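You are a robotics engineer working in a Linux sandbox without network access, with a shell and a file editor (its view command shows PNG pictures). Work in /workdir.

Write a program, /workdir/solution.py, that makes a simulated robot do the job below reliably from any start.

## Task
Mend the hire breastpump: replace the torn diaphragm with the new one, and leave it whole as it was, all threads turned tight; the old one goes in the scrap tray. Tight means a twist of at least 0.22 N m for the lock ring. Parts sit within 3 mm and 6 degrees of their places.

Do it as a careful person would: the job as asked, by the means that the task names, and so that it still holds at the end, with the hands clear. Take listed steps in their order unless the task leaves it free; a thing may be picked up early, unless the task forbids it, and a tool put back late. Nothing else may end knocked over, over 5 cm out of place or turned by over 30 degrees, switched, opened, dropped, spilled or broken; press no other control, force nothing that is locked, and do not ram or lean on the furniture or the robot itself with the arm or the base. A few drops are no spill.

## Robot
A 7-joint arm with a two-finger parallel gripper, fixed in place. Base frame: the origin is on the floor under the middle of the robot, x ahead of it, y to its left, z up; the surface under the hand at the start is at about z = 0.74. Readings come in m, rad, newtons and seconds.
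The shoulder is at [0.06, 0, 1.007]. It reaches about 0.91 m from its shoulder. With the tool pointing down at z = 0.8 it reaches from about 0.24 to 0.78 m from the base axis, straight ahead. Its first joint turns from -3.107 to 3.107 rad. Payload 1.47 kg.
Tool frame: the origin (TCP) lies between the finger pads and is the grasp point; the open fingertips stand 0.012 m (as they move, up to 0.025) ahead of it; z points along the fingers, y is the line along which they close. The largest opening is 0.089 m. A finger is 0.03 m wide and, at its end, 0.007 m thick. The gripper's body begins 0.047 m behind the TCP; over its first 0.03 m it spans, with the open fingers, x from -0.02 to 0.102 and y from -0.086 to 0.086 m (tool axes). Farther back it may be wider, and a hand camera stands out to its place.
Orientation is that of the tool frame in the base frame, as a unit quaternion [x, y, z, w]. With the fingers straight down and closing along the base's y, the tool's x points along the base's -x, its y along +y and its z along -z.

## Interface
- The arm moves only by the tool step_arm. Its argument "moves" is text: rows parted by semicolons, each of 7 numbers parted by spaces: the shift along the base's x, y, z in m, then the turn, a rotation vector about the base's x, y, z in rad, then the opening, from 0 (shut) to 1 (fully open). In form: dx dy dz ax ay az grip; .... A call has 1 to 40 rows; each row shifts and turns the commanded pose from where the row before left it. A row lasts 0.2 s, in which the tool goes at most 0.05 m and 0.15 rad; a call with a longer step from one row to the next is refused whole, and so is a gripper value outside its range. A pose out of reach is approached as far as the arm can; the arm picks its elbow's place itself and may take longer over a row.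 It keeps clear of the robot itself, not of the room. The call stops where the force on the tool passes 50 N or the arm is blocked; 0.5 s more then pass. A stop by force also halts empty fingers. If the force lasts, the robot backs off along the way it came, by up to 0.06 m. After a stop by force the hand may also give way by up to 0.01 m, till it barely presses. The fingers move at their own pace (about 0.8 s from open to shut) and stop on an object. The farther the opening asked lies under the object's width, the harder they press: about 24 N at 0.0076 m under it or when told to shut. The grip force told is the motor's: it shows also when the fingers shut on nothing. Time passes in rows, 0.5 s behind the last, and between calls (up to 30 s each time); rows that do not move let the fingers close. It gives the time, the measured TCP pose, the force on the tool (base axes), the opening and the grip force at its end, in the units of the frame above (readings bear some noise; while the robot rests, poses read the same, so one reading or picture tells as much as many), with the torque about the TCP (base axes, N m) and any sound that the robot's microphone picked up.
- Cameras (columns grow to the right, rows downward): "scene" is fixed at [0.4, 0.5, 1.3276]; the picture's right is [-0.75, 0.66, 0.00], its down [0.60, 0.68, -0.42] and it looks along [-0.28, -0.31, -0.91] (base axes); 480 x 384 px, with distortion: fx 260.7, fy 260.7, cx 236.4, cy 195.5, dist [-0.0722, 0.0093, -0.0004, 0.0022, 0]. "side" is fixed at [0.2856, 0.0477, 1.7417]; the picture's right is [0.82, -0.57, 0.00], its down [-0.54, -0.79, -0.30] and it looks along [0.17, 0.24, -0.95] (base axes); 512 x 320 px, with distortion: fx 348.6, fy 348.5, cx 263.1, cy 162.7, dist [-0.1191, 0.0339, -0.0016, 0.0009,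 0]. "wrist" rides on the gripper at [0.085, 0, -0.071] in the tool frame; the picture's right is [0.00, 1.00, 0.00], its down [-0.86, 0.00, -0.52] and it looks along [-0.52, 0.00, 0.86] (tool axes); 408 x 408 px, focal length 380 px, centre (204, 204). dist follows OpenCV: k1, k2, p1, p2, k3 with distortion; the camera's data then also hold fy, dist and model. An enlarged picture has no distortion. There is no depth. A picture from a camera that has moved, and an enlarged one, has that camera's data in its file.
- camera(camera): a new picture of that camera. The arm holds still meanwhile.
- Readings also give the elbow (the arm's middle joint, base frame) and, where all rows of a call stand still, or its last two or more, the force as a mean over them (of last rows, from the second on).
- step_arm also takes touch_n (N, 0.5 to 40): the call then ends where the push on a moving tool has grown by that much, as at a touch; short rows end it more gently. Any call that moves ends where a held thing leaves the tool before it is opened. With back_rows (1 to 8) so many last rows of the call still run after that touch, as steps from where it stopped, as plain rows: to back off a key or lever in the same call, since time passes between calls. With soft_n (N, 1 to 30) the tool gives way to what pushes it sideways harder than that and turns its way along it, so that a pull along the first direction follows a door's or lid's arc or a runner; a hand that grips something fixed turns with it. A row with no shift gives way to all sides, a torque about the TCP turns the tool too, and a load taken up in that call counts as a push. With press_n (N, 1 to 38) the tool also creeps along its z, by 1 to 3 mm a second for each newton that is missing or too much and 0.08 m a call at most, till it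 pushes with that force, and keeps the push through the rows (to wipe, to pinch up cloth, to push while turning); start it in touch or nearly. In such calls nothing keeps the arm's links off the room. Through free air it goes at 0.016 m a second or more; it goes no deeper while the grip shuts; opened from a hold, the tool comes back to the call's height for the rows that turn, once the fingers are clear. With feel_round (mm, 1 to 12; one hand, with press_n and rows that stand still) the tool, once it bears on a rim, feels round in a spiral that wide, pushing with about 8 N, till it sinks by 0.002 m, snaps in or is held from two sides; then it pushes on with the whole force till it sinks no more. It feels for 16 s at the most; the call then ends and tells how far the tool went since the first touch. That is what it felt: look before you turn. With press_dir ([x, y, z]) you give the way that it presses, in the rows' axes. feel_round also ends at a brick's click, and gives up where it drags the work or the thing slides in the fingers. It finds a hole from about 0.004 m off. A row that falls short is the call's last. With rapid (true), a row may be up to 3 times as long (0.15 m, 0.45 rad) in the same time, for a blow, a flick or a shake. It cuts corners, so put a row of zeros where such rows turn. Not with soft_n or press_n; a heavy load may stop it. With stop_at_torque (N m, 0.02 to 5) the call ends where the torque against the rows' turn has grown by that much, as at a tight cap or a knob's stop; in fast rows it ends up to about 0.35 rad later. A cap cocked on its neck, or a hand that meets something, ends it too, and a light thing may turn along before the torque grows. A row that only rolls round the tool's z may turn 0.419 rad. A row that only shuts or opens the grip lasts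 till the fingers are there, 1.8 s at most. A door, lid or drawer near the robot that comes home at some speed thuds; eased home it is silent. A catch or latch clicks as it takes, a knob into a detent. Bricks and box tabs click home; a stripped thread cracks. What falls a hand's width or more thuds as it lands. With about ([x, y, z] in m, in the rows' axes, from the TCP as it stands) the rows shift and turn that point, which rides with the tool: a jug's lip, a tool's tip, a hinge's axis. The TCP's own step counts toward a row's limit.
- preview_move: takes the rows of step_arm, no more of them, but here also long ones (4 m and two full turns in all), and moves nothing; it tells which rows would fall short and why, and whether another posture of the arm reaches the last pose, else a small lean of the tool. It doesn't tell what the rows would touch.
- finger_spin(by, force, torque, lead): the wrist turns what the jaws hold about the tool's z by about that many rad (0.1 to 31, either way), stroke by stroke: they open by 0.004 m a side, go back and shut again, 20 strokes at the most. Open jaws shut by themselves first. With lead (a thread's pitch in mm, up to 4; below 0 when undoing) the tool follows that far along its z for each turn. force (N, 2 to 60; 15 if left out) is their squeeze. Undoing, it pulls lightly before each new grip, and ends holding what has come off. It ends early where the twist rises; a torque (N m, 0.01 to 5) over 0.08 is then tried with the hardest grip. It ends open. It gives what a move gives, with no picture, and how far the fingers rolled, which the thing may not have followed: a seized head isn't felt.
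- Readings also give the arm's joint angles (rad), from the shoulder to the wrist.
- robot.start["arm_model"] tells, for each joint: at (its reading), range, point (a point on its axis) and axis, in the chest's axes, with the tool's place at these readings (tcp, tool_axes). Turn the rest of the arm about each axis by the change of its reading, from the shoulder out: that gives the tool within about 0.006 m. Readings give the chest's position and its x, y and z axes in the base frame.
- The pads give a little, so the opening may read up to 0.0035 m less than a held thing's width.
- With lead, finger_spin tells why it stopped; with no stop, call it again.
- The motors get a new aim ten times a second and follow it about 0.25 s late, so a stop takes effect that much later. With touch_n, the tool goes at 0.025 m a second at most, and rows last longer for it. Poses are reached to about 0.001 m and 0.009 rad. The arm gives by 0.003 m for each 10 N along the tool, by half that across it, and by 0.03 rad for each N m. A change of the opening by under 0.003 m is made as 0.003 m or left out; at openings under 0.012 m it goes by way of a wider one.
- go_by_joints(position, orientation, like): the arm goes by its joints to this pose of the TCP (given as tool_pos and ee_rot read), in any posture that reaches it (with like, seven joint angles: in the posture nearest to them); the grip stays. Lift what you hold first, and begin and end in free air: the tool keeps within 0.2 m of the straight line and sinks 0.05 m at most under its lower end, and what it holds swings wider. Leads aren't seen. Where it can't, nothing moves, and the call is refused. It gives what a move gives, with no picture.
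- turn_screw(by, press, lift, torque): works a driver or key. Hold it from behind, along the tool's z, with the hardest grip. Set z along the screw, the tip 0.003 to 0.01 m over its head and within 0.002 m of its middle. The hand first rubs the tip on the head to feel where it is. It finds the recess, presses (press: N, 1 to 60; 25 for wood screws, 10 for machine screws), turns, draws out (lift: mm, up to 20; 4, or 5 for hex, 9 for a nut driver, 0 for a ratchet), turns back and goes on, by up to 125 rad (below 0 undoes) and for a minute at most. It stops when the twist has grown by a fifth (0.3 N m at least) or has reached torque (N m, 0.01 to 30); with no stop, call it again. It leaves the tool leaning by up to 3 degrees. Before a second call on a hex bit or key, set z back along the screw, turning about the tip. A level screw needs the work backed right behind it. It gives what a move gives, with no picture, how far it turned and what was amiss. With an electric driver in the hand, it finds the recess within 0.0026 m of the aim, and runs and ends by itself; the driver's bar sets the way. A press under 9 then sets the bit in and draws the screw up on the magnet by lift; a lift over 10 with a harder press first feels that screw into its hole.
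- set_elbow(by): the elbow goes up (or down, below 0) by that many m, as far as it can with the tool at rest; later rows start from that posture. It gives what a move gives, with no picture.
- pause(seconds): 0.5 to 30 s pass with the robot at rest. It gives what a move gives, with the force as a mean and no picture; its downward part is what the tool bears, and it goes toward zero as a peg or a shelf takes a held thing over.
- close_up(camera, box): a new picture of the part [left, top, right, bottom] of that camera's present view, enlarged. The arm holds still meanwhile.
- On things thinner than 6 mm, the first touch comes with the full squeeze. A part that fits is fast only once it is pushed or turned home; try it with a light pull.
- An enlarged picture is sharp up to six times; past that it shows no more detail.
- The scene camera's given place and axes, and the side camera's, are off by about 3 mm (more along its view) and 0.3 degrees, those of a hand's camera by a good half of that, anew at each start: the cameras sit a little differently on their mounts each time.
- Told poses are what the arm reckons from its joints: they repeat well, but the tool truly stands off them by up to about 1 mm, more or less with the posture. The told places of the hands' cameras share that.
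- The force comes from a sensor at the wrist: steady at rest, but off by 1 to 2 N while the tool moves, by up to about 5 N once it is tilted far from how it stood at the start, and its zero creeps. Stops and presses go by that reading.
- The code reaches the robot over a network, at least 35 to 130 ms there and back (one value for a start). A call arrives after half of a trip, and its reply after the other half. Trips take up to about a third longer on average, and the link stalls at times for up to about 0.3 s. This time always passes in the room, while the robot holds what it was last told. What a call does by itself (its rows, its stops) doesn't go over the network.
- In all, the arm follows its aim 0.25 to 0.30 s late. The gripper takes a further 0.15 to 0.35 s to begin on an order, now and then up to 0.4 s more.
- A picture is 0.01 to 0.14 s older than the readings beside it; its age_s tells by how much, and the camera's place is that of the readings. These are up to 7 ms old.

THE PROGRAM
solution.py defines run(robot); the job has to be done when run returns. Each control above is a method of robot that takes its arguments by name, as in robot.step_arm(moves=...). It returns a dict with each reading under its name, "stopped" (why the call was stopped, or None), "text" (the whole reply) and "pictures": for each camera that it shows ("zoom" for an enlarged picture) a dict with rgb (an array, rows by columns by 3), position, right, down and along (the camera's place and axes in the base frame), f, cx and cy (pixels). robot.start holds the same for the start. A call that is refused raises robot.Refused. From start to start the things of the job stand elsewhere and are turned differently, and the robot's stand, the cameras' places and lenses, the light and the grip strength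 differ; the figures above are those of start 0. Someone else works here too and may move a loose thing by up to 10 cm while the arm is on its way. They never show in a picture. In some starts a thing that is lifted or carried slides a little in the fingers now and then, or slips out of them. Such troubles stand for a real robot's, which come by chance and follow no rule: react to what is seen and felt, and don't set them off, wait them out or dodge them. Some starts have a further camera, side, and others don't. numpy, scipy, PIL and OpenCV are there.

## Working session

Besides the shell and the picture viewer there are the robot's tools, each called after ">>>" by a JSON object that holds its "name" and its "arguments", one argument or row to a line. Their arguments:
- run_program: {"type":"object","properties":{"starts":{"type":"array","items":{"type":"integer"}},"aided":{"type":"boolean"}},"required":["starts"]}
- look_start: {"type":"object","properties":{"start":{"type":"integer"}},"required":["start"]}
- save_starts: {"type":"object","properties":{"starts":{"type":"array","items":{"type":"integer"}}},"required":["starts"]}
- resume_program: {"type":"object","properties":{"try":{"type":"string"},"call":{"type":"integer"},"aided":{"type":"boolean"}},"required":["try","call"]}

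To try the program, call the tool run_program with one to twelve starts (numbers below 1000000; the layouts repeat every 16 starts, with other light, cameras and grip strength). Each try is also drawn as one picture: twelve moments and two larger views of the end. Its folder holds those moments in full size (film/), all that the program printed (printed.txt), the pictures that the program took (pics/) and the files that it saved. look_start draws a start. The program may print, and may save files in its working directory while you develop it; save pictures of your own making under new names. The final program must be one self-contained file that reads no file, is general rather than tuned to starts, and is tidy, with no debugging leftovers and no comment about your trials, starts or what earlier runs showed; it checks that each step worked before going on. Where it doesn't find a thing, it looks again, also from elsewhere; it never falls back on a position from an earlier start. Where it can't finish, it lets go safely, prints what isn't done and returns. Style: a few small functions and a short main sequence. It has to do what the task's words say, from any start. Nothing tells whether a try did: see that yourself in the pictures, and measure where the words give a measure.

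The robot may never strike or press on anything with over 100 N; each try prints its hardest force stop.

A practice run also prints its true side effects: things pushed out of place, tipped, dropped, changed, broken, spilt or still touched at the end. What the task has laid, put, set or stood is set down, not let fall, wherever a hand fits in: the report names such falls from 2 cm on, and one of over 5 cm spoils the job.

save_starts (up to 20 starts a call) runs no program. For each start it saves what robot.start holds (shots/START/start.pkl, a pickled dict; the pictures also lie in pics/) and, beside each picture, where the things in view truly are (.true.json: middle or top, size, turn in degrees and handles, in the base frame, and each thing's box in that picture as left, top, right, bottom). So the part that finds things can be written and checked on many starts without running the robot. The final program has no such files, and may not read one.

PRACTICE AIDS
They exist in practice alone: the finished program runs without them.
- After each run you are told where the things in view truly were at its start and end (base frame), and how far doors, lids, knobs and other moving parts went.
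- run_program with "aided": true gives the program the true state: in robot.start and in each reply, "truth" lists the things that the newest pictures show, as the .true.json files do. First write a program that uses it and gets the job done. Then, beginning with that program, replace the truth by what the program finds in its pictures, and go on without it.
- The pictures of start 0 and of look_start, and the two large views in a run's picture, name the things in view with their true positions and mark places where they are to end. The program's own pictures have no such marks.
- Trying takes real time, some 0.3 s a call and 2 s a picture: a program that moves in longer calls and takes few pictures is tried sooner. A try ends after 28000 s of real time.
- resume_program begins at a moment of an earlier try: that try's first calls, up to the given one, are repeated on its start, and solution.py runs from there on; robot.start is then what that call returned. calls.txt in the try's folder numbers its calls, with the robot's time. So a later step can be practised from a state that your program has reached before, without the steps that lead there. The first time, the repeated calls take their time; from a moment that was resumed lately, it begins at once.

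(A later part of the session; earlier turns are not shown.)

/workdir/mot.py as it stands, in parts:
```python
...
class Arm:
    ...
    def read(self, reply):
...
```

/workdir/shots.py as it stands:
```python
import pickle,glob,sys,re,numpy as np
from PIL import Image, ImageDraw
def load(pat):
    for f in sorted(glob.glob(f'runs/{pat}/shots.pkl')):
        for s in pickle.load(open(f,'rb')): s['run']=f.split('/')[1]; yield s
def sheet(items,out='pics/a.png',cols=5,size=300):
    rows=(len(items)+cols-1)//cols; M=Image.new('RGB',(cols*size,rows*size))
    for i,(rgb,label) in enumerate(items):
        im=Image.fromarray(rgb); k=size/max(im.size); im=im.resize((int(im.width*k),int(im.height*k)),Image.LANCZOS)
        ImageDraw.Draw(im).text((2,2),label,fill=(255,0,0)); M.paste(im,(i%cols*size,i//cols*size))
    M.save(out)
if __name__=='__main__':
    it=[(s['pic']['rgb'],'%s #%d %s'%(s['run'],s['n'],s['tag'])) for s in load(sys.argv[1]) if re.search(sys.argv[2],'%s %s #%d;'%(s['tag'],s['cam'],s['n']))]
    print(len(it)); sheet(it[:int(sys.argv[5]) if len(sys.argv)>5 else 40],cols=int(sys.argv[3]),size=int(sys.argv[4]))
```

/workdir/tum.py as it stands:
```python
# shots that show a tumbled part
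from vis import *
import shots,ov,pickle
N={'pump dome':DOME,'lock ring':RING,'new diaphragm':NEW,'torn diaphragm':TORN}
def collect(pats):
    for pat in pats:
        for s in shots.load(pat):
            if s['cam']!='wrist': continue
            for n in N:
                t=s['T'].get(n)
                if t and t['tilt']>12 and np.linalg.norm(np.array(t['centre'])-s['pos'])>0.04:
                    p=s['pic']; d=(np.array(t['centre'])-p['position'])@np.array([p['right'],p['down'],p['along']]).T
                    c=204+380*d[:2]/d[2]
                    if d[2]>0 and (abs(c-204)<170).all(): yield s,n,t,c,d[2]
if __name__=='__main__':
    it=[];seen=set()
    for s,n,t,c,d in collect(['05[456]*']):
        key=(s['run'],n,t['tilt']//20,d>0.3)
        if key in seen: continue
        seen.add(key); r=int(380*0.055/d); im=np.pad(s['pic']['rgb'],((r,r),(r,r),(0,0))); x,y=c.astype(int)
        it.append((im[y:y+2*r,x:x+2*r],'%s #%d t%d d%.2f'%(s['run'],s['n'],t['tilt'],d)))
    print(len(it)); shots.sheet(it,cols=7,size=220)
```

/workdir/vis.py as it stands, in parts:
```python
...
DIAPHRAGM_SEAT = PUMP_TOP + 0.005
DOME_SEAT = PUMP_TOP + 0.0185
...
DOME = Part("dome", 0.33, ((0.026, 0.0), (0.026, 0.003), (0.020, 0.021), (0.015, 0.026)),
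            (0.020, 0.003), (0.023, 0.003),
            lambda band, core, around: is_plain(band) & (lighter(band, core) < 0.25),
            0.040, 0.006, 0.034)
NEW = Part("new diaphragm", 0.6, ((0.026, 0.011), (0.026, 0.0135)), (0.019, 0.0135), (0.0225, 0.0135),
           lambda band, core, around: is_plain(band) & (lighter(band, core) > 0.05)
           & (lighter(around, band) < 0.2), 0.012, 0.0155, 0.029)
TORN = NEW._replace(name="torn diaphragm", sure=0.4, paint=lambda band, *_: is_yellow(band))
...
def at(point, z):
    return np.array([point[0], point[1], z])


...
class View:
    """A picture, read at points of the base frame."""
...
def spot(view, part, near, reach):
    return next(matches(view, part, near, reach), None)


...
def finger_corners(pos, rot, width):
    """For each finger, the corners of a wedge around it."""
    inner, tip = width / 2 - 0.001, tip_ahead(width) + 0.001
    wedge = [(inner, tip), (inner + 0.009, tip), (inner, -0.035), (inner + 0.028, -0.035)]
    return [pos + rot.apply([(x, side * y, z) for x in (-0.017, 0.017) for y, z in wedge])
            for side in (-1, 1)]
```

>>> {"name": "run_program", "arguments": {
  "starts": [212,213,214,215,216,217,218,219,220,221,222,223],
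  "aided": true
}}

```text
start 212: the program ran to its end; ended at 460 s after 198 calls; force stops 0; side effects: none; picture: runs/068_start212/film.png
truly, at the start (base frame, m): hire breastpump middle [0.451, 0.474, 0.782], turned -43.0 degrees; new diaphragm middle [0.334, 0.605, 0.754], turned 147.0 degrees; pump dome middle [0.459, 0.482, 0.843], turned -43.0 degrees; lock ring middle [0.459, 0.482, 0.824], turned -43.0 degrees; torn diaphragm middle [0.459, 0.482, 0.827], turned -43.0 degrees; scrap top [0.75, 0.311, 0.744], turned -45.0 degrees
truly, at the end (base frame, m): hire breastpump middle [0.451, 0.474, 0.782], turned -43.0 degrees; new diaphragm middle [0.459, 0.482, 0.827], turned 132.0 degrees; pump dome middle [0.459, 0.482, 0.843], turned 37.0 degrees; lock ring middle [0.46, 0.482, 0.824], turned -54.0 degrees; torn diaphragm middle [0.749, 0.313, 0.758], turned -69.0 degrees; scrap top [0.75, 0.311, 0.744], turned -45.0 degrees; leaflet middle [0.755, 0.605, 0.873], turned -33.0 degrees; scrap tray middle [0.75, 0.311, 0.754], turned -45.0 degrees
The pump is mended.

start 213: the program ran to its end; ended at 410 s after 179 calls; force stops 0; side effects: none; picture: runs/068_start213/film.png
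truly, at the start (base frame, m): hire breastpump middle [0.505, 0.099, 0.782], turned -134.0 degrees; new diaphragm middle [0.819, 0.355, 0.754], turned 142.0 degrees; pump dome middle [0.514, 0.09, 0.843], turned -134.0 degrees; lock ring middle [0.514, 0.09, 0.824], turned -134.0 degrees; torn diaphragm middle [0.514, 0.09, 0.827], turned -134.0 degrees; scrap top [0.65, -0.26, 0.744], turned -90.0 degrees
truly, at the end (base frame, m): hire breastpump middle [0.505, 0.099, 0.782], turned -134.0 degrees; new diaphragm middle [0.514, 0.09, 0.827], turned -170.0 degrees; pump dome middle [0.514, 0.09, 0.843], turned -135.0 degrees; lock ring middle [0.514, 0.09, 0.824], turned -144.0 degrees; torn diaphragm middle [0.649, -0.259, 0.758], turned -177.0 degrees; scrap top [0.65, -0.26, 0.744], turned -90.0 degrees; leaflet middle [0.874, -0.033, 0.873], turned -80.0 degrees
The pump is mended.

start 214: the program ran to its end; ended at 408 s after 175 calls; force stops 0; side effects: none; picture: runs/068_start214/film.png
truly, at the start (base frame, m): hire breastpump middle [0.412, 0.397, 0.782], turned -19.0 degrees; new diaphragm middle [0.287, 0.692, 0.754], turned -91.0 degrees; pump dome middle [0.416, 0.409, 0.843], turned -19.0 degrees; lock ring middle [0.416, 0.409, 0.824], turned -19.0 degrees; torn diaphragm middle [0.416, 0.409, 0.827], turned -19.0 degrees; scrap top [0.679, 0.311, 0.744], turned -45.0 degrees
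truly, at the end (base frame, m): hire breastpump middle [0.412, 0.398, 0.782], turned -19.0 degrees; new diaphragm middle [0.415, 0.409, 0.827], turned -114.0 degrees; pump dome middle [0.415, 0.409, 0.843], turned -65.0 degrees; lock ring middle [0.416, 0.409, 0.824], turned -37.0 degrees; torn diaphragm middle [0.68, 0.313, 0.758], turned -48.0 degrees; scrap top [0.679, 0.311, 0.744], turned -45.0 degrees; leaflet middle [0.657, 0.633, 0.873], turned -55.0 degrees; scrap tray middle [0.679, 0.311, 0.754], turned -45.0 degrees
The pump is mended.

start 215: the program ran to its end; ended at 387 s after 177 calls; force stops 0; side effects: none; picture: runs/068_start215/film.png
truly, at the start (base frame, m): hire breastpump middle [0.44, 0.005, 0.782], turned -33.0 degrees; new diaphragm middle [0.729, 0.263, 0.754], turned -160.0 degrees; pump dome middle [0.446, 0.015, 0.843], turned -33.0 degrees; lock ring middle [0.446, 0.015, 0.824], turned -33.0 degrees; torn diaphragm middle [0.446, 0.015, 0.827], turned -33.0 degrees; scrap top [0.55, -0.36, 0.744], turned -90.0 degrees
truly, at the end (base frame, m): hire breastpump middle [0.44, 0.006, 0.782], turned -33.0 degrees; new diaphragm middle [0.446, 0.017, 0.827], turned -179.0 degrees; pump dome middle [0.447, 0.015, 0.843], turned -32.0 degrees; lock ring middle [0.446, 0.016, 0.824], turned -42.0 degrees; torn diaphragm middle [0.549, -0.359, 0.758], turned -72.0 degrees; scrap top [0.55, -0.36, 0.744], turned -90.0 degrees; leaflet middle [0.769, -0.142, 0.873], turned -102.0 degrees
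The pump is mended.

start 216: the program ran to its end; ended at 404 s after 197 calls; force stops 0; side effects: none; picture: runs/068_start216/film.png
truly, at the start (base frame, m): hire breastpump middle [0.476, 0.207, 0.782], turned -54.0 degrees; new diaphragm middle [0.278, 0.381, 0.754], turned 11.0 degrees; pump dome middle [0.486, 0.214, 0.843], turned -54.0 degrees; lock ring middle [0.486, 0.214, 0.824], turned -54.0 degrees; torn diaphragm middle [0.486, 0.214, 0.827], turned -54.0 degrees; scrap top [0.714, 0.134, 0.744], turned -45.0 degrees; scrap tray middle [0.714, 0.134, 0.754], turned -45.0 degrees; leaflet middle [0.744, 0.394, 0.873], turned -40.0 degrees
truly, at the end (base frame, m): hire breastpump middle [0.476, 0.208, 0.782], turned -54.0 degrees; new diaphragm middle [0.485, 0.215, 0.827], turned 45.0 degrees; pump dome middle [0.484, 0.215, 0.843], turned -53.0 degrees; lock ring middle [0.485, 0.215, 0.824], turned -63.0 degrees; torn diaphragm middle [0.714, 0.136, 0.758], turned -72.0 degrees; scrap top [0.715, 0.134, 0.744], turned -45.0 degrees; leaflet middle [0.744, 0.394, 0.873], turned -40.0 degrees; scrap tray middle [0.715, 0.134, 0.754], turned -45.0 degrees
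The pump is mended.

start 217: the program ran to its end; ended at 397 s after 182 calls; force stops 0; side effects: none; picture: runs/068_start217/film.png
truly, at the start (base frame, m): hire breastpump middle [0.364, 0.21, 0.782], turned -35.0 degrees; new diaphragm middle [0.304, 0.441, 0.754], turned 43.0 degrees; pump dome middle [0.371, 0.22, 0.843], turned -35.0 degrees; lock ring middle [0.371, 0.22, 0.824], turned -35.0 degrees; torn diaphragm middle [0.371, 0.22, 0.827], turned -35.0 degrees; scrap top [0.679, 0.17, 0.744], turned -45.0 degrees
truly, at the end (base frame, m): hire breastpump middle [0.364, 0.21, 0.782], turned -35.0 degrees; new diaphragm middle [0.37, 0.22, 0.827], turned -101.0 degrees; pump dome middle [0.37, 0.22, 0.843], turned -36.0 degrees; lock ring middle [0.371, 0.22, 0.824], turned -42.0 degrees; torn diaphragm middle [0.681, 0.171, 0.758], turned -60.0 degrees; scrap top [0.679, 0.17, 0.744], turned -45.0 degrees; leaflet middle [0.588, 0.514, 0.873], turned -60.0 degrees; scrap tray middle [0.679, 0.17, 0.754], turned -45.0 degrees
The pump is mended.

start 218: the program ran to its end; ended at 414 s after 186 calls; force stops 0; side effects: none; picture: runs/068_start218/film.png
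truly, at the start (base frame, m): hire breastpump middle [0.478, 0.222, 0.782], turned -21.0 degrees; new diaphragm middle [0.343, 0.395, 0.754], turned -33.0 degrees; pump dome middle [0.482, 0.233, 0.843], turned -21.0 degrees; lock ring middle [0.482, 0.233, 0.824], turned -21.0 degrees; torn diaphragm middle [0.482, 0.233, 0.827], turned -21.0 degrees; scrap top [0.75, 0.17, 0.744], turned -45.0 degrees; leaflet middle [0.603, 0.535, 0.873], turned -42.0 degrees
truly, at the end (base frame, m): hire breastpump middle [0.478, 0.22, 0.782], turned -21.0 degrees; new diaphragm middle [0.482, 0.23, 0.827], turned -80.0 degrees; pump dome middle [0.482, 0.23, 0.843], turned -25.0 degrees; lock ring middle [0.482, 0.231, 0.824], turned -30.0 degrees; torn diaphragm middle [0.749, 0.168, 0.758], turned -35.0 degrees; scrap top [0.75, 0.17, 0.744], turned -45.0 degrees; leaflet middle [0.603, 0.535, 0.873], turned -42.0 degrees; scrap tray middle [0.75, 0.17, 0.754], turned -45.0 degrees
The pump is mended.

start 219: the program ran to its end; ended at 388 s after 177 calls; force stops 0; side effects: none; picture: runs/068_start219/film.png
truly, at the start (base frame, m): hire breastpump middle [0.438, 0.317, 0.782], turned 10.0 degrees; new diaphragm middle [0.381, 0.577, 0.754], turned -101.0 degrees; pump dome middle [0.436, 0.328, 0.843], turned 10.0 degrees; lock ring middle [0.436, 0.328, 0.824], turned 10.0 degrees; torn diaphragm middle [0.436, 0.328, 0.827], turned 10.0 degrees; scrap top [0.714, 0.205, 0.744], turned -45.0 degrees
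truly, at the end (base frame, m): hire breastpump middle [0.437, 0.317, 0.782], turned 10.0 degrees; new diaphragm middle [0.435, 0.329, 0.827], turned -95.0 degrees; pump dome middle [0.435, 0.328, 0.843], turned 9.0 degrees; lock ring middle [0.435, 0.329, 0.824], turned -16.0 degrees; torn diaphragm middle [0.713, 0.204, 0.758], turned -13.0 degrees; scrap top [0.715, 0.205, 0.744], turned -45.0 degrees; leaflet middle [0.674, 0.51, 0.873], turned -43.0 degrees; scrap tray middle [0.715, 0.205, 0.754], turned -45.0 degrees
The pump is mended.

start 220: the program ran to its end; ended at 550 s after 198 calls; force stops 0; side effects: none; picture: runs/068_start220/film.png
truly, at the start (base frame, m): hire breastpump middle [0.551, 0.359, 0.782], turned -9.0 degrees; new diaphragm middle [0.431, 0.518, 0.754], turned 98.0 degrees; pump dome middle [0.553, 0.371, 0.843], turned -9.0 degrees; lock ring middle [0.553, 0.371, 0.824], turned -9.0 degrees; torn diaphragm middle [0.553, 0.371, 0.827], turned -9.0 degrees; scrap top [0.82, 0.24, 0.744], turned -45.0 degrees
truly, at the end (base frame, m): hire breastpump middle [0.55, 0.359, 0.782], turned -9.0 degrees; new diaphragm middle [0.552, 0.371, 0.827], turned 93.0 degrees; pump dome middle [0.553, 0.37, 0.843], turned -110.0 degrees; lock ring middle [0.552, 0.371, 0.824], turned -69.0 degrees; torn diaphragm middle [0.821, 0.241, 0.758], turned -89.0 degrees; scrap top [0.821, 0.241, 0.744], turned -45.0 degrees; leaflet middle [0.736, 0.572, 0.873], turned -49.0 degrees; scrap tray middle [0.821, 0.241, 0.754], turned -45.0 degrees
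The pump is mended.

start 221: the program ran to its end; ended at 366 s after 171 calls; force stops 0; side effects: none; picture: runs/068_start221/film.png
truly, at the start (base frame, m): hire breastpump middle [0.448, 0.42, 0.782], turned -26.0 degrees; new diaphragm middle [0.318, 0.564, 0.754], turned -171.0 degrees; pump dome middle [0.454, 0.43, 0.843], turned -26.0 degrees; lock ring middle [0.454, 0.43, 0.824], turned -26.0 degrees; torn diaphragm middle [0.454, 0.43, 0.827], turned -26.0 degrees; scrap top [0.714, 0.276, 0.744], turned -45.0 degrees
truly, at the end (base frame, m): hire breastpump middle [0.448, 0.421, 0.782], turned -26.0 degrees; new diaphragm middle [0.453, 0.432, 0.827], turned 172.0 degrees; pump dome middle [0.453, 0.431, 0.843], turned -26.0 degrees; lock ring middle [0.453, 0.431, 0.824], turned 143.0 degrees; torn diaphragm middle [0.715, 0.276, 0.758], turned -56.0 degrees; scrap top [0.714, 0.276, 0.744], turned -45.0 degrees; leaflet middle [0.63, 0.623, 0.873], turned -43.0 degrees; scrap tray middle [0.714, 0.276, 0.754], turned -45.0 degrees
The pump is mended.

start 222: the program ran to its end; ended at 380 s after 176 calls; force stops 0; side effects: none; picture: runs/068_start222/film.png
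truly, at the start (base frame, m): hire breastpump middle [0.543, 0.245, 0.782], turned -2.0 degrees; new diaphragm middle [0.414, 0.471, 0.754], turned 132.0 degrees; pump dome middle [0.543, 0.257, 0.843], turned -2.0 degrees; lock ring middle [0.543, 0.257, 0.824], turned -2.0 degrees; torn diaphragm middle [0.543, 0.257, 0.827], turned -2.0 degrees; scrap top [0.82, 0.17, 0.744], turned -45.0 degrees; leaflet middle [0.774, 0.511, 0.873], turned -44.0 degrees
truly, at the end (base frame, m): hire breastpump middle [0.543, 0.245, 0.782], turned -2.0 degrees; new diaphragm middle [0.543, 0.258, 0.827], turned 106.0 degrees; pump dome middle [0.543, 0.258, 0.843], turned -2.0 degrees; lock ring middle [0.543, 0.257, 0.824], turned 170.0 degrees; torn diaphragm middle [0.82, 0.17, 0.758], turned -24.0 degrees; scrap top [0.821, 0.17, 0.744], turned -45.0 degrees; leaflet middle [0.774, 0.511, 0.873], turned -44.0 degrees; scrap tray middle [0.821, 0.17, 0.754], turned -45.0 degrees
The pump is mended.

start 223: the program ran to its end; ended at 376 s after 180 calls; force stops 0; side effects: none; picture: runs/068_start223/film.png
truly, at the start (base frame, m): hire breastpump middle [0.44, 0.285, 0.782], turned -54.0 degrees; new diaphragm middle [0.304, 0.493, 0.754], turned 69.0 degrees; pump dome middle [0.45, 0.292, 0.843], turned -54.0 degrees; lock ring middle [0.45, 0.292, 0.824], turned -54.0 degrees; torn diaphragm middle [0.45, 0.292, 0.827], turned -54.0 degrees; scrap top [0.785, 0.205, 0.744], turned -45.0 degrees
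truly, at the end (base frame, m): hire breastpump middle [0.44, 0.285, 0.782], turned -54.0 degrees; new diaphragm middle [0.45, 0.293, 0.827], turned 89.0 degrees; pump dome middle [0.45, 0.293, 0.843], turned -31.0 degrees; lock ring middle [0.45, 0.292, 0.824], turned 122.0 degrees; torn diaphragm middle [0.788, 0.206, 0.758], turned -81.0 degrees; scrap top [0.786, 0.205, 0.744], turned -45.0 degrees; leaflet middle [0.729, 0.542, 0.873], turned -54.0 degrees; scrap tray middle [0.786, 0.205, 0.754], turned -45.0 degrees
The pump is mended.
```

```bash
cd /workdir; ./sm '068*' | sed -e 's/L STOP#[0-9]*/L/g' | cut -c1-170; grep -h finger_spin runs/068_start220/log.txt | cut -c1-420; echo; for r in 18 23; do cat runs/054_start$r/printed.txt | cut -c1-300; ./sm "054_start$r" | cut -c1-400; done
```

```text
068_start212 j3=0.8 ^ ^ ^ Gr L Gd peel . STOP#64 feel . . L Gt L Gn L feel Gd L Gr L Gr tighten
068_start213 j3=2.2 ^ ^ ^ ^ Gr L Gd peel . . L Gt L Gn L Gd ^ L Gr L STOP#156 Gr tighten
068_start214 j3=0.7 ^ ^ ^ Gr L Gd peel . . L Gt L Gn L feel Gd L Gr L Gr tighten
068_start215 j3=0.4 ^ ^ ^ ^ Gr L Gd peel . . L Gt L Gn L feel Gd L Gr L STOP#155 Gr tighten
068_start216 j3=0.8 ^ ^ ^ ^ ^ ^ Gr L Gd peel . . DROP#75 ^ Gd L Gt L Gn L feel Gd L Gr L Gr tighten
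068_start217 j3=0.9 ^ ^ ^ ^ ^ Gr L Gd peel . . L Gt L Gn L feel Gd L Gr L Gr tighten
068_start218 j3=0.9 ^ ^ ^ ^ ^ Gr L Gd peel . . L Gt L Gn L feel Gd L Gr L STOP#160 STOP#164 Gr tighten
068_start219 j3=0.8 ^ ^ ^ ^ ^ Gr L Gd peel . . L Gt L Gn L feel Gd L Gr L STOP#155 Gr tighten
068_start220 j3=0.8 ^ ^ ^ Gr L Gd peel . . L Gt L Gn L feel Gd L Gr L Gr tighten L Gr tighten
068_start221 j3=0.8 ^ ^ ^ Gr L Gd peel . . L Gt L Gn L Gd L Gr L Gr tighten
068_start222 j3=0.9 ^ ^ ^ Gr L Gd peel . . L Gt L Gn L Gd L Gr L Gr tighten
068_start223 j3=2.1 ^ ^ ^ ^ Gr L Gd peel . . REFUSED#69 L Gt ^ L Gn L Gd L Gr L Gr tighten
35 finger_spin{'by': -22, 'force': 30, 'torque': 1.0, 'lead': -3} t113 [0.5525, 0.3711, 0.8519] F[-0.1, 0.1, -0.3] w0.0597/28 j[ 0.1  0.7 -2.8] STOP:it has come off its thread and is still held ['fingers rolled: -15.708', 'strokes: 6']
167 finger_spin{'by': 25, 'force': 30, 'torque': 0.35, 'lead': 3} t390 [0.5519, 0.3718, 0.8407] F[-0.1, 0.1, 0.1] w0.0740/0 j[0.5 0.2 0.2] STOP:the twist at the wrist rose to the torque asked for ['fingers rolled: 15.743', 'strokes: 8']
169 finger_spin{'by': -22, 'force': 30, 'torque': 1.0, 'lead': -3} t444 [0.5517, 0.3708, 0.8527] F[0.1, 0.1, -0.1] w0.0589/27 j[ 0.1  0.8 -2.9] STOP:it has come off its thread and is still held ['fingers rolled: -12.741', 'strokes: 5']
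189 finger_spin{'by': 25, 'force': 30, 'torque': 0.35, 'lead': 3} t535 [0.5526, 0.372, 0.8393] F[0.2, 0.0, 0.1] w0.0729/0 j[ 0.4  0.3 -0.4] STOP:the twist at the wrist rose to the torque asked for ['fingers rolled: 13.02', 'strokes: 7']

drop#40 lock z0.816 t180; drop#110 torn z0.828 t0; drop#157 new  z0.754 t0; drop#195 dome z0.844 t0; Stopped: the fingers get no hold of the dome. Not done: put the dome back, screw the lock ring tight
054_start18 j3=1.2 ^ ^ ^ ^ Gr ^ Gr t Gd peel . . t Gt ^ Gt t Gn ^ Gn t Gd ^ NONE NONE Gd let_go
drop#40 lock z0.816 t0; drop#102 dome z0.825 t0; drop#141 torn z0.829 t33; drop#215 dome z0.757 t0; Stopped: the fingers get no hold of the dome. Not done: put the dome back, screw the lock ring tight
054_start23 j3=0.6 ^ ^ ^ ^ Gr ^ Gr t Gd peel . . ^ Gd t Gt ^ Gt STOP#156 STOP#166 t Gn t feel Gd ^ Gd let_go
```

```bash
cd /workdir && ./lf 068_start220 | awk '/^13[0-9] /{f=1} /^168 /{f=0} f' | grep -v '^1[0-9][0-9]  t' | cut -c1-150 | head -40; echo ----; ./lf 054_start23 | awk '/^215 /{f=1} /^236 /{f=0} f' | cut -c1-150 | head -40
```

```text
## set_down dome new d
  pump dome [.564,.159,.895] tilt0 yaw-35 rel[-.7  .6 13.4]
  pump dome [.53,.351,.894] tilt0 yaw-39 rel[ .  -.  13.8]
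    > spot new d .98 err[ .3  .2 -.5] tilt0
  pump dome [.553,.37,.885] tilt0 yaw-39 rel[-.4 -.1 13.8]
## lower new d
135 {'touch_n': 4} t276 [.5532,.3701,.8567] F[-.3,-.3,.6] w.0397/27 STOP:stopped in row 20: touch
  pump dome [.553,.37,.843] tilt0 yaw-39 rel[-.2 -.1 13.7]
    > spot dome .60 err[ .7 -.4 -.5] tilt0
## grasp lock ring
    > spot lock ring .95 err[ 1.  -.9  .5] tilt0
    > spot lock ring .96 err[ 1.1 -.7  .5] tilt0
147 {'touch_n': 4} t290 [.344,.3803,.7631] F[.1,.1,-.1] w.0845/0
  lock ring [.344,.38,.749] tilt0 yaw3 rel[-.1  .2 14. ]
## set_down lock ring dome
  lock ring [.344,.38,.894] tilt0 yaw3 rel[-.3  .2 14.1]
  lock ring [.53,.351,.907] tilt0 yaw-14 rel[-.   .1 14.7]
    > spot dome .60 err[ .9 -.5 -.5] tilt0
    > spot_held lock ring .80 err[ .4 -.5 -.1] tilt1
  lock ring [.554,.369,.872] tilt0 yaw-14 rel[ .1  .9 14.8]
## lower dome
154 {'touch_n': 4} t306 [.5527,.3699,.8456] F[-.4,-.1,-.7] w.0597/22 STOP:stopped in row 33: touch
  lock ring [.553,.37,.831] tilt0 yaw-13 rel[ .3  .1 14.6]
  new d [.554,.371,.828] tilt0 yaw126 rel[ 1.2 -1.2 18.8]
  pump dome [.559,.375,.844] tilt0 yaw-48 rel[ 7.7 -1.4  2.8]
  lock ring [.558,.374,.831] tilt14 yaw-27 rel[ 6.2 -1.2 15.8]
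    > spot lock ring .86 err[ .4  .2 -.5] tilt0
## grasp lock ring
    > spot lock ring .84 err[-.2 -.3 -.5] tilt0
    > spot lock ring .82 err[-2.3 -2.2 -.5] tilt0
165 {'touch_n': 4} t317 [.5564,.3716,.8442] F[.2,.2,.1] w.0837/0
## unscrew 
## tighten 
167 finger_spin{'by': 25,'force': 30,'torque': .35,'lead': 3} t390 [.5519,.3718,.8407] F[-.1,.1,.1] w.0740/0 STOP:the twist at the wrist rose to the t
  hire breastpump [.55,.359,.782] tilt0 yaw-9
  new d [.552,.371,.827] tilt0 yaw93 rel[-.3  .6 13.7]
  pump dome [.553,.371,.843] tilt0 yaw-110 rel[ .6  1.3 -2.3]
  lock ring [.552,.371,.824] tilt0 yaw130 rel[-.3  .6 16.7]
----
215 pause{'seconds': 1} t362 [.4266,-.0656,.9076] F[.3,.3,.4] w.0448/0
216  t364 [.4266,-.0656,.9076] F[.3,.3,.4] w.0888/0
217  t366 [.4262,-.0656,1.0805] F[-.2,.2,.4] w.0888/0
218 go_by_joints t368 [.434,-.0671,1.0797] F[.1,.5,.6] w.0888/0
220  t370 [.4207,.0122,.9219] F[.0,.3,.6] w.0888/0
    > spot dome .60 err[ 96.5 247.3  86.5] tilt0
## grasp dome
222  t372 [.4201,.012,.9211] F[-.2,.3,.6] w.0640/0
223  t373 [.4218,.0136,.9212] F[.1,.2,.5] w.0640/0
    > spot dome .67 err[ 96.6 251.1  86.5] tilt0
225  t374 [.452,.0188,.9019] F[.2,.1,.5] w.0640/0
226 pause{'seconds': .7} t375 [.4515,.019,.9014] F[.0,.2,.4] w.0640/0
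    > spot dome .58 err[ 98.1 247.9  86.5] tilt0
228  t376 [.4515,.019,.9014] F[.1,.2,.5] w.0640/0
229  t377 [.4229,.0151,.9208] F[-.4,.4,.1] w.0640/0
    > spot dome .61 err[ 96.6 247.3  86.5] tilt0
231  t378 [.4519,.0153,.9014] F[.2,.1,.6] w.0640/0
232 pause{'seconds': .7} t379 [.4514,.0152,.9013] F[.1,.1,.3] w.0640/0
    > spot dome .57 err[ 98.  247.8  86.5] tilt0
234  t380 [.4525,.0163,.8815] F[.1,.4,.5] w.0640/0
235 {'touch_n': 4} t383 [.4525,.0155,.8564] F[.0,.3,.6] w.0640/0
```

```bash
cd /workdir && ./lf 054_start18 | awk '/^195 /{f=1} /^222 /{f=0} f' | cut -c1-130 | head -40; echo; ./lf 068_start223 | grep -B2 -A2 REFUSED | cut -c1-200
```

```text
195 pause{'seconds': 1} t348 [.4685,.1606,.9076] F[-.1,.2,.3] w.0449/0
196  t350 [.4684,.1606,.9076] F[.0,.1,.2] w.0889/0
197  t352 [.468,.1601,1.08] F[-.3,.0,.1] w.0889/0
198 go_by_joints t353 [.4314,.1462,1.08] F[-.1,.4,.0] w.0889/0
200  t357 [.2631,.0681,.9082] F[.0,.2,.1] w.0889/0
201  t358 [.2629,.0678,.835] F[-.2,.1,.4] w.0889/0
    > spot dome NONE
203  t360 [.2627,.0679,.9086] F[-.1,.2,.1] w.0889/0
204  t364 [.4646,.1488,.908] F[-.1,.2,.1] w.0889/0
205  t366 [.464,.1486,.8352] F[-.4,.1,.2] w.0889/0
    > spot dome NONE
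207  t368 [.4644,.1485,.9083] F[-.3,.1,.0] w.0889/0
208  t371 [.413,.2317,.9212] F[-.1,-.1,.1] w.0889/0
    > spot dome .58 err[-.6  6.4 -.5] tilt0
## grasp dome
210  t373 [.413,.2315,.9212] F[-.2,-.1,-.1] w.0640/0
211  t374 [.4164,.2424,.9215] F[-.4,.2,.1] w.0640/0
    > spot dome .63 err[ 2.1  9.1 -.5] tilt0
213  t375 [.4446,.2623,.9008] F[-.3,.4,.0] w.0640/0
214 pause{'seconds': .7} t376 [.4445,.2619,.9006] F[-.2,.4,.2] w.0640/0
    > spot dome .63 err[ 7.3  3.6 -.5] tilt0
216  t377 [.4445,.2619,.9006] F[-.2,.2,.0] w.0640/0
217  t378 [.4244,.2396,.9212] F[-.2,.2,.2] w.0640/0
    > spot dome .63 err[ 3.   9.1 -.5] tilt0
219  t379 [.4453,.2628,.9012] F[-.4,.3,.0] w.0640/0
220 pause{'seconds': .7} t381 [.4452,.2623,.901] F[-.3,.1,.1] w.0640/0
    > spot dome .64 err[ 4.8  6.2 -.5] tilt0

68  t153 [.4507,.2919,.9582] F[-.3,-.4,-.5] w.0399/23
  pump dome [.45,.292,.945] tilt0 yaw-54 rel[-.5 -.6 13.2]
69 go_by_joints REFUSED it found no way there; nothing moved
70  t154 [.4505,.292,.9578] F[-.1,-.5,-.2] w.0399/23
71  t156 [.5107,.0973,.9081] F[-.2,-.7,.5] w.0399/23
```

```bash
cd /workdir
python3 - <<'EOF'
import glob,re
for f in sorted(glob.glob('runs/*/log.txt')):
    L=open(f).read().split('\n'); tag=''
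    for i,l in enumerate(L):
        if l.startswith('##'): tag=l
        if 'left the tool' in l:
            print(f.split('/')[1],tag,l[:60]); 
            seen=0
            for m in L[i+1:i+14]:
                if m.startswith('        ') and seen<2: print('   ',m.strip()[:70]); seen+=1
EOF
```

```text
013_start11 ## look torn diaphragm 68 step_arm t200 [0.4548, 0.1332, 0.8478] F[0.0, 0.1, 0.2] w
    pump dome [0.453, 0.134, 0.77] tilt0 yaw-15
    pump dome [0.465, 0.139, 0.769] tilt0 yaw-16 rel[ 2.7  0.1 34.4]
013_start13 ## look torn diaphragm 78 step_arm t180 [0.2494, 0.3813, 0.8414] F[0.0, 0.1, 0.4] w
    pump dome [0.246, 0.374, 0.77] tilt0 yaw8
    torn diaphragm [0.241, 0.365, 0.754] tilt0 yaw3
013_start3 ## held torn diaphragm 62 step_arm t138 [0.4539, -0.1378, 0.9061] F[0.4, -0.1, 0.1]
    torn diaphragm [0.436, -0.092, 0.754] tilt0 yaw-109
013_start4 ## look torn diaphragm 72 step_arm t235 [0.5012, 0.2301, 0.8182] F[-0.3, 0.3, -0.4]
013_start4 ## look torn diaphragm 86 step_arm t251 [0.5009, 0.2295, 0.8155] F[0.0, 0.0, -0.3] 
    torn diaphragm [0.502, 0.231, 0.754] tilt0 yaw-69
013_start6 ## look torn diaphragm 96 step_arm t252 [0.4633, 0.1909, 0.8152] F[0.2, 0.0, -0.4] 
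    torn diaphragm [0.46, 0.189, 0.754] tilt0 yaw-44
013_start8 ## held torn diaphragm 99 step_arm t261 [0.2517, 0.2504, 0.8726] F[0.0, 0.4, -0.3] 
    pump dome [0.261, 0.265, 0.77] tilt43 yaw-29
013_start8 ## look torn diaphragm 126 step_arm t299 [0.2415, 0.2408, 0.8015] F[0.2, 0.2, 0.4] 
    pump dome [0.257, 0.258, 0.769] tilt40 yaw-30 rel[-2.1 23.  32.6]
    torn diaphragm [0.241, 0.238, 0.754] tilt0 yaw-25
013_start9 ## look torn diaphragm 78 step_arm t162 [0.4189, 0.3504, 0.8175] F[-0.1, -0.2, -0.5
013_start9 ## look torn diaphragm 92 step_arm t177 [0.419, 0.3499, 0.8134] F[0.0, -0.2, -0.2] 
    pump dome [0.416, 0.35, 0.77] tilt0 yaw-22
    torn diaphragm [0.417, 0.348, 0.754] tilt0 yaw-17
022_start3 ## set_down new diaphragm neck 98 step_arm t188 [0.5328, 0.0495, 0.8897] F[0.2, 0.2, 0.7] w
    new diaphragm [0.532, 0.05, 0.754] tilt0 yaw-106
022_start3 ## set_down new diaphragm neck 114 step_arm t210 [0.471, 0.0616, 0.9071] F[0.2, 0.2, 0.6] w
    new diaphragm [0.505, 0.054, 0.754] tilt0 yaw-96
046_start10 ## peel  52 step_arm t146 [0.481, 0.2228, 0.8743] F[0.6, 0.5, 1.9]T[0
    pump dome [0.489, 0.227, 0.843] tilt0 yaw-6 rel[ 8.7  0.1 31.4]
047_start20 ## set_down dome 61 step_arm t156 [0.4331, 0.2544, 0.9079] F[-0.1, 0.0, 0.0] 
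    pump dome [0.436, 0.237, 0.757] tilt0 yaw-69
056_start110 ## set_down dome new diaphragm 136 step_arm t258 [0.5927, 0.1281, 0.9077] F[-0.2, -0.1, -0.
    pump dome [0.675, 0.112, 0.761] tilt107 yaw-93
068_start216 ## set_down dome 75 step_arm t173 [0.3959, 0.4055, 0.812] F[-0.5, 0.0, 0.3] w
    pump dome [0.397, 0.405, 0.757] tilt0 yaw-28
```

```bash
cd /workdir
cat > evb.py <<'EOF'
# scores of dome and diaphragm on the neck, with and without the dome
from vis import *
import shots,collections
from multiprocessing import Pool
def one(run):
    out=[]
    for s in shots.load(run):
        T=s['T']
        if s['cam']!='wrist' or 'shift' not in s or not all(k in T for k in('pump dome','lock ring','new diaphragm')): continue
        if not any(x[0]=='spot' and x[2][2]>.81 for x in s.get('seen',[])): continue
        for n,P in(('new diaphragm',NEW),('torn diaphragm',TORN)):
            c=np.array(T[n]['centre'])
            if abs(c[2]-.8275)>.002 or np.linalg.norm(np.array(T['lock ring']['centre'])-c)<.02: continue
            on=np.linalg.norm(np.array(T['pump dome']['centre'])-c)<.025
            v=View(s['pic'],s['shift'],finger_corners(np.array(s['pos']),Rotation.from_quat(s['rot']),s['w']))
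            a=spot(v,DOME,at(c,DOME_SEAT),.015); b=spot(v,P,at(c,DIAPHRAGM_SEAT),.015)
            out.append((n,on,a.score if a else 0,b.score if b else 0))
    return out
if __name__=='__main__':
    import glob
    R=sum(Pool(4).map(one,[r[5:] for r in glob.glob('runs/06[68]*')+glob.glob('runs/055*')]),[])
    for n in('new diaphragm','torn diaphragm'):
        for on in(0,1):
            x=np.array([r[2:] for r in R if r[0]==n and r[1]==on])
            print(n,on,len(x),'dome',np.percentile(x[:,0],[0,10,50,90,100]).round(2),'dia',np.percentile(x[:,1],[0,10,50,90,100]).round(2))
EOF
time python3 evb.py; grep -h finger_spin runs/0[56]*/log.txt | grep -v 'come off\|rose to' | cut -c1-200 | wc -l;  grep -c finger_spin runs/05[56]*/log.txt runs/06[68]*/log.txt | grep -v ':2'
```

```text
new diaphragm 0 72 dome [0. 0. 0. 0. 0.] dia [0.96 0.97 0.98 0.98 0.98]
new diaphragm 1 75 dome [0.38 0.5  0.58 0.67 0.7 ] dia [0.   0.   0.   0.63 0.65]
torn diaphragm 0 44 dome [0. 0. 0. 0. 0.] dia [0.86 0.93 0.98 0.98 0.98]
torn diaphragm 1 72 dome [0.41 0.49 0.55 0.62 0.68] dia [0. 0. 0. 0. 0.]
44
runs/055_start101/log.txt:4
runs/055_start98/log.txt:5
runs/056_start109/log.txt:1
runs/056_start110/log.txt:1
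runs/056_start113/log.txt:3
runs/068_start220/log.txt:4
real	0m6.441s
user	0m11.224s
sys	0m1.099s
```

```bash
cd /workdir; grep -h finger_spin runs/056_start113/log.txt | cut -c1-330; python3 tum.py; cat shots.py | head -30
```

```text
37 finger_spin{'by': -22, 'force': 30, 'torque': 1.0, 'lead': -3} t115 [0.3486, 0.3532, 0.8508] F[0.3, 0.2, -0.2] w0.0596/28 j[ 0.2  0.6 -2.7] STOP:it has come off its thread and is still held ['fingers rolled: -15.359', 'strokes: 6']
182 finger_spin{'by': 25, 'force': 30, 'torque': 0.35, 'lead': 3} t390 [0.3493, 0.3513, 0.8436] F[0.0, 0.0, 0.0] w0.0739/0 j[0.6 0.3 2.7] ['fingers rolled: 18.326', 'strokes: 7']
183 finger_spin{'by': 25, 'force': 30, 'torque': 0.35, 'lead': 3} t448 [0.3488, 0.3518, 0.8408] F[0.2, -0.1, 0.4] w0.0739/0 j[ 0.4  0.5 -0.2] STOP:the twist at the wrist rose to the torque asked for ['fingers rolled: 9.477', 'strokes: 6']
22
import pickle,glob,sys,re,numpy as np
from PIL import Image, ImageDraw
def load(pat):
    for f in sorted(glob.glob(f'runs/{pat}/shots.pkl')):
        for s in pickle.load(open(f,'rb')): s['run']=f.split('/')[1]; yield s
def sheet(items,out='pics/a.png',cols=5,size=300):
    rows=(len(items)+cols-1)//cols; M=Image.new('RGB',(cols*size,rows*size))
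    for i,(rgb,label) in enumerate(items):
        im=Image.fromarray(rgb); k=size/max(im.size); im=im.resize((int(im.width*k),int(im.height*k)),Image.LANCZOS)
        ImageDraw.Draw(im).text((2,2),label,fill=(255,0,0)); M.paste(im,(i%cols*size,i//cols*size))
    M.save(out)
if __name__=='__main__':
    it=[(s['pic']['rgb'],'%s #%d %s'%(s['run'],s['n'],s['tag'])) for s in load(sys.argv[1]) if re.search(sys.argv[2],'%s %s #%d;'%(s['tag'],s['cam'],s['n']))]
    print(len(it)); sheet(it[:int(sys.argv[5]) if len(sys.argv)>5 else 40],cols=int(sys.argv[3]),size=int(sys.argv[4]))
```

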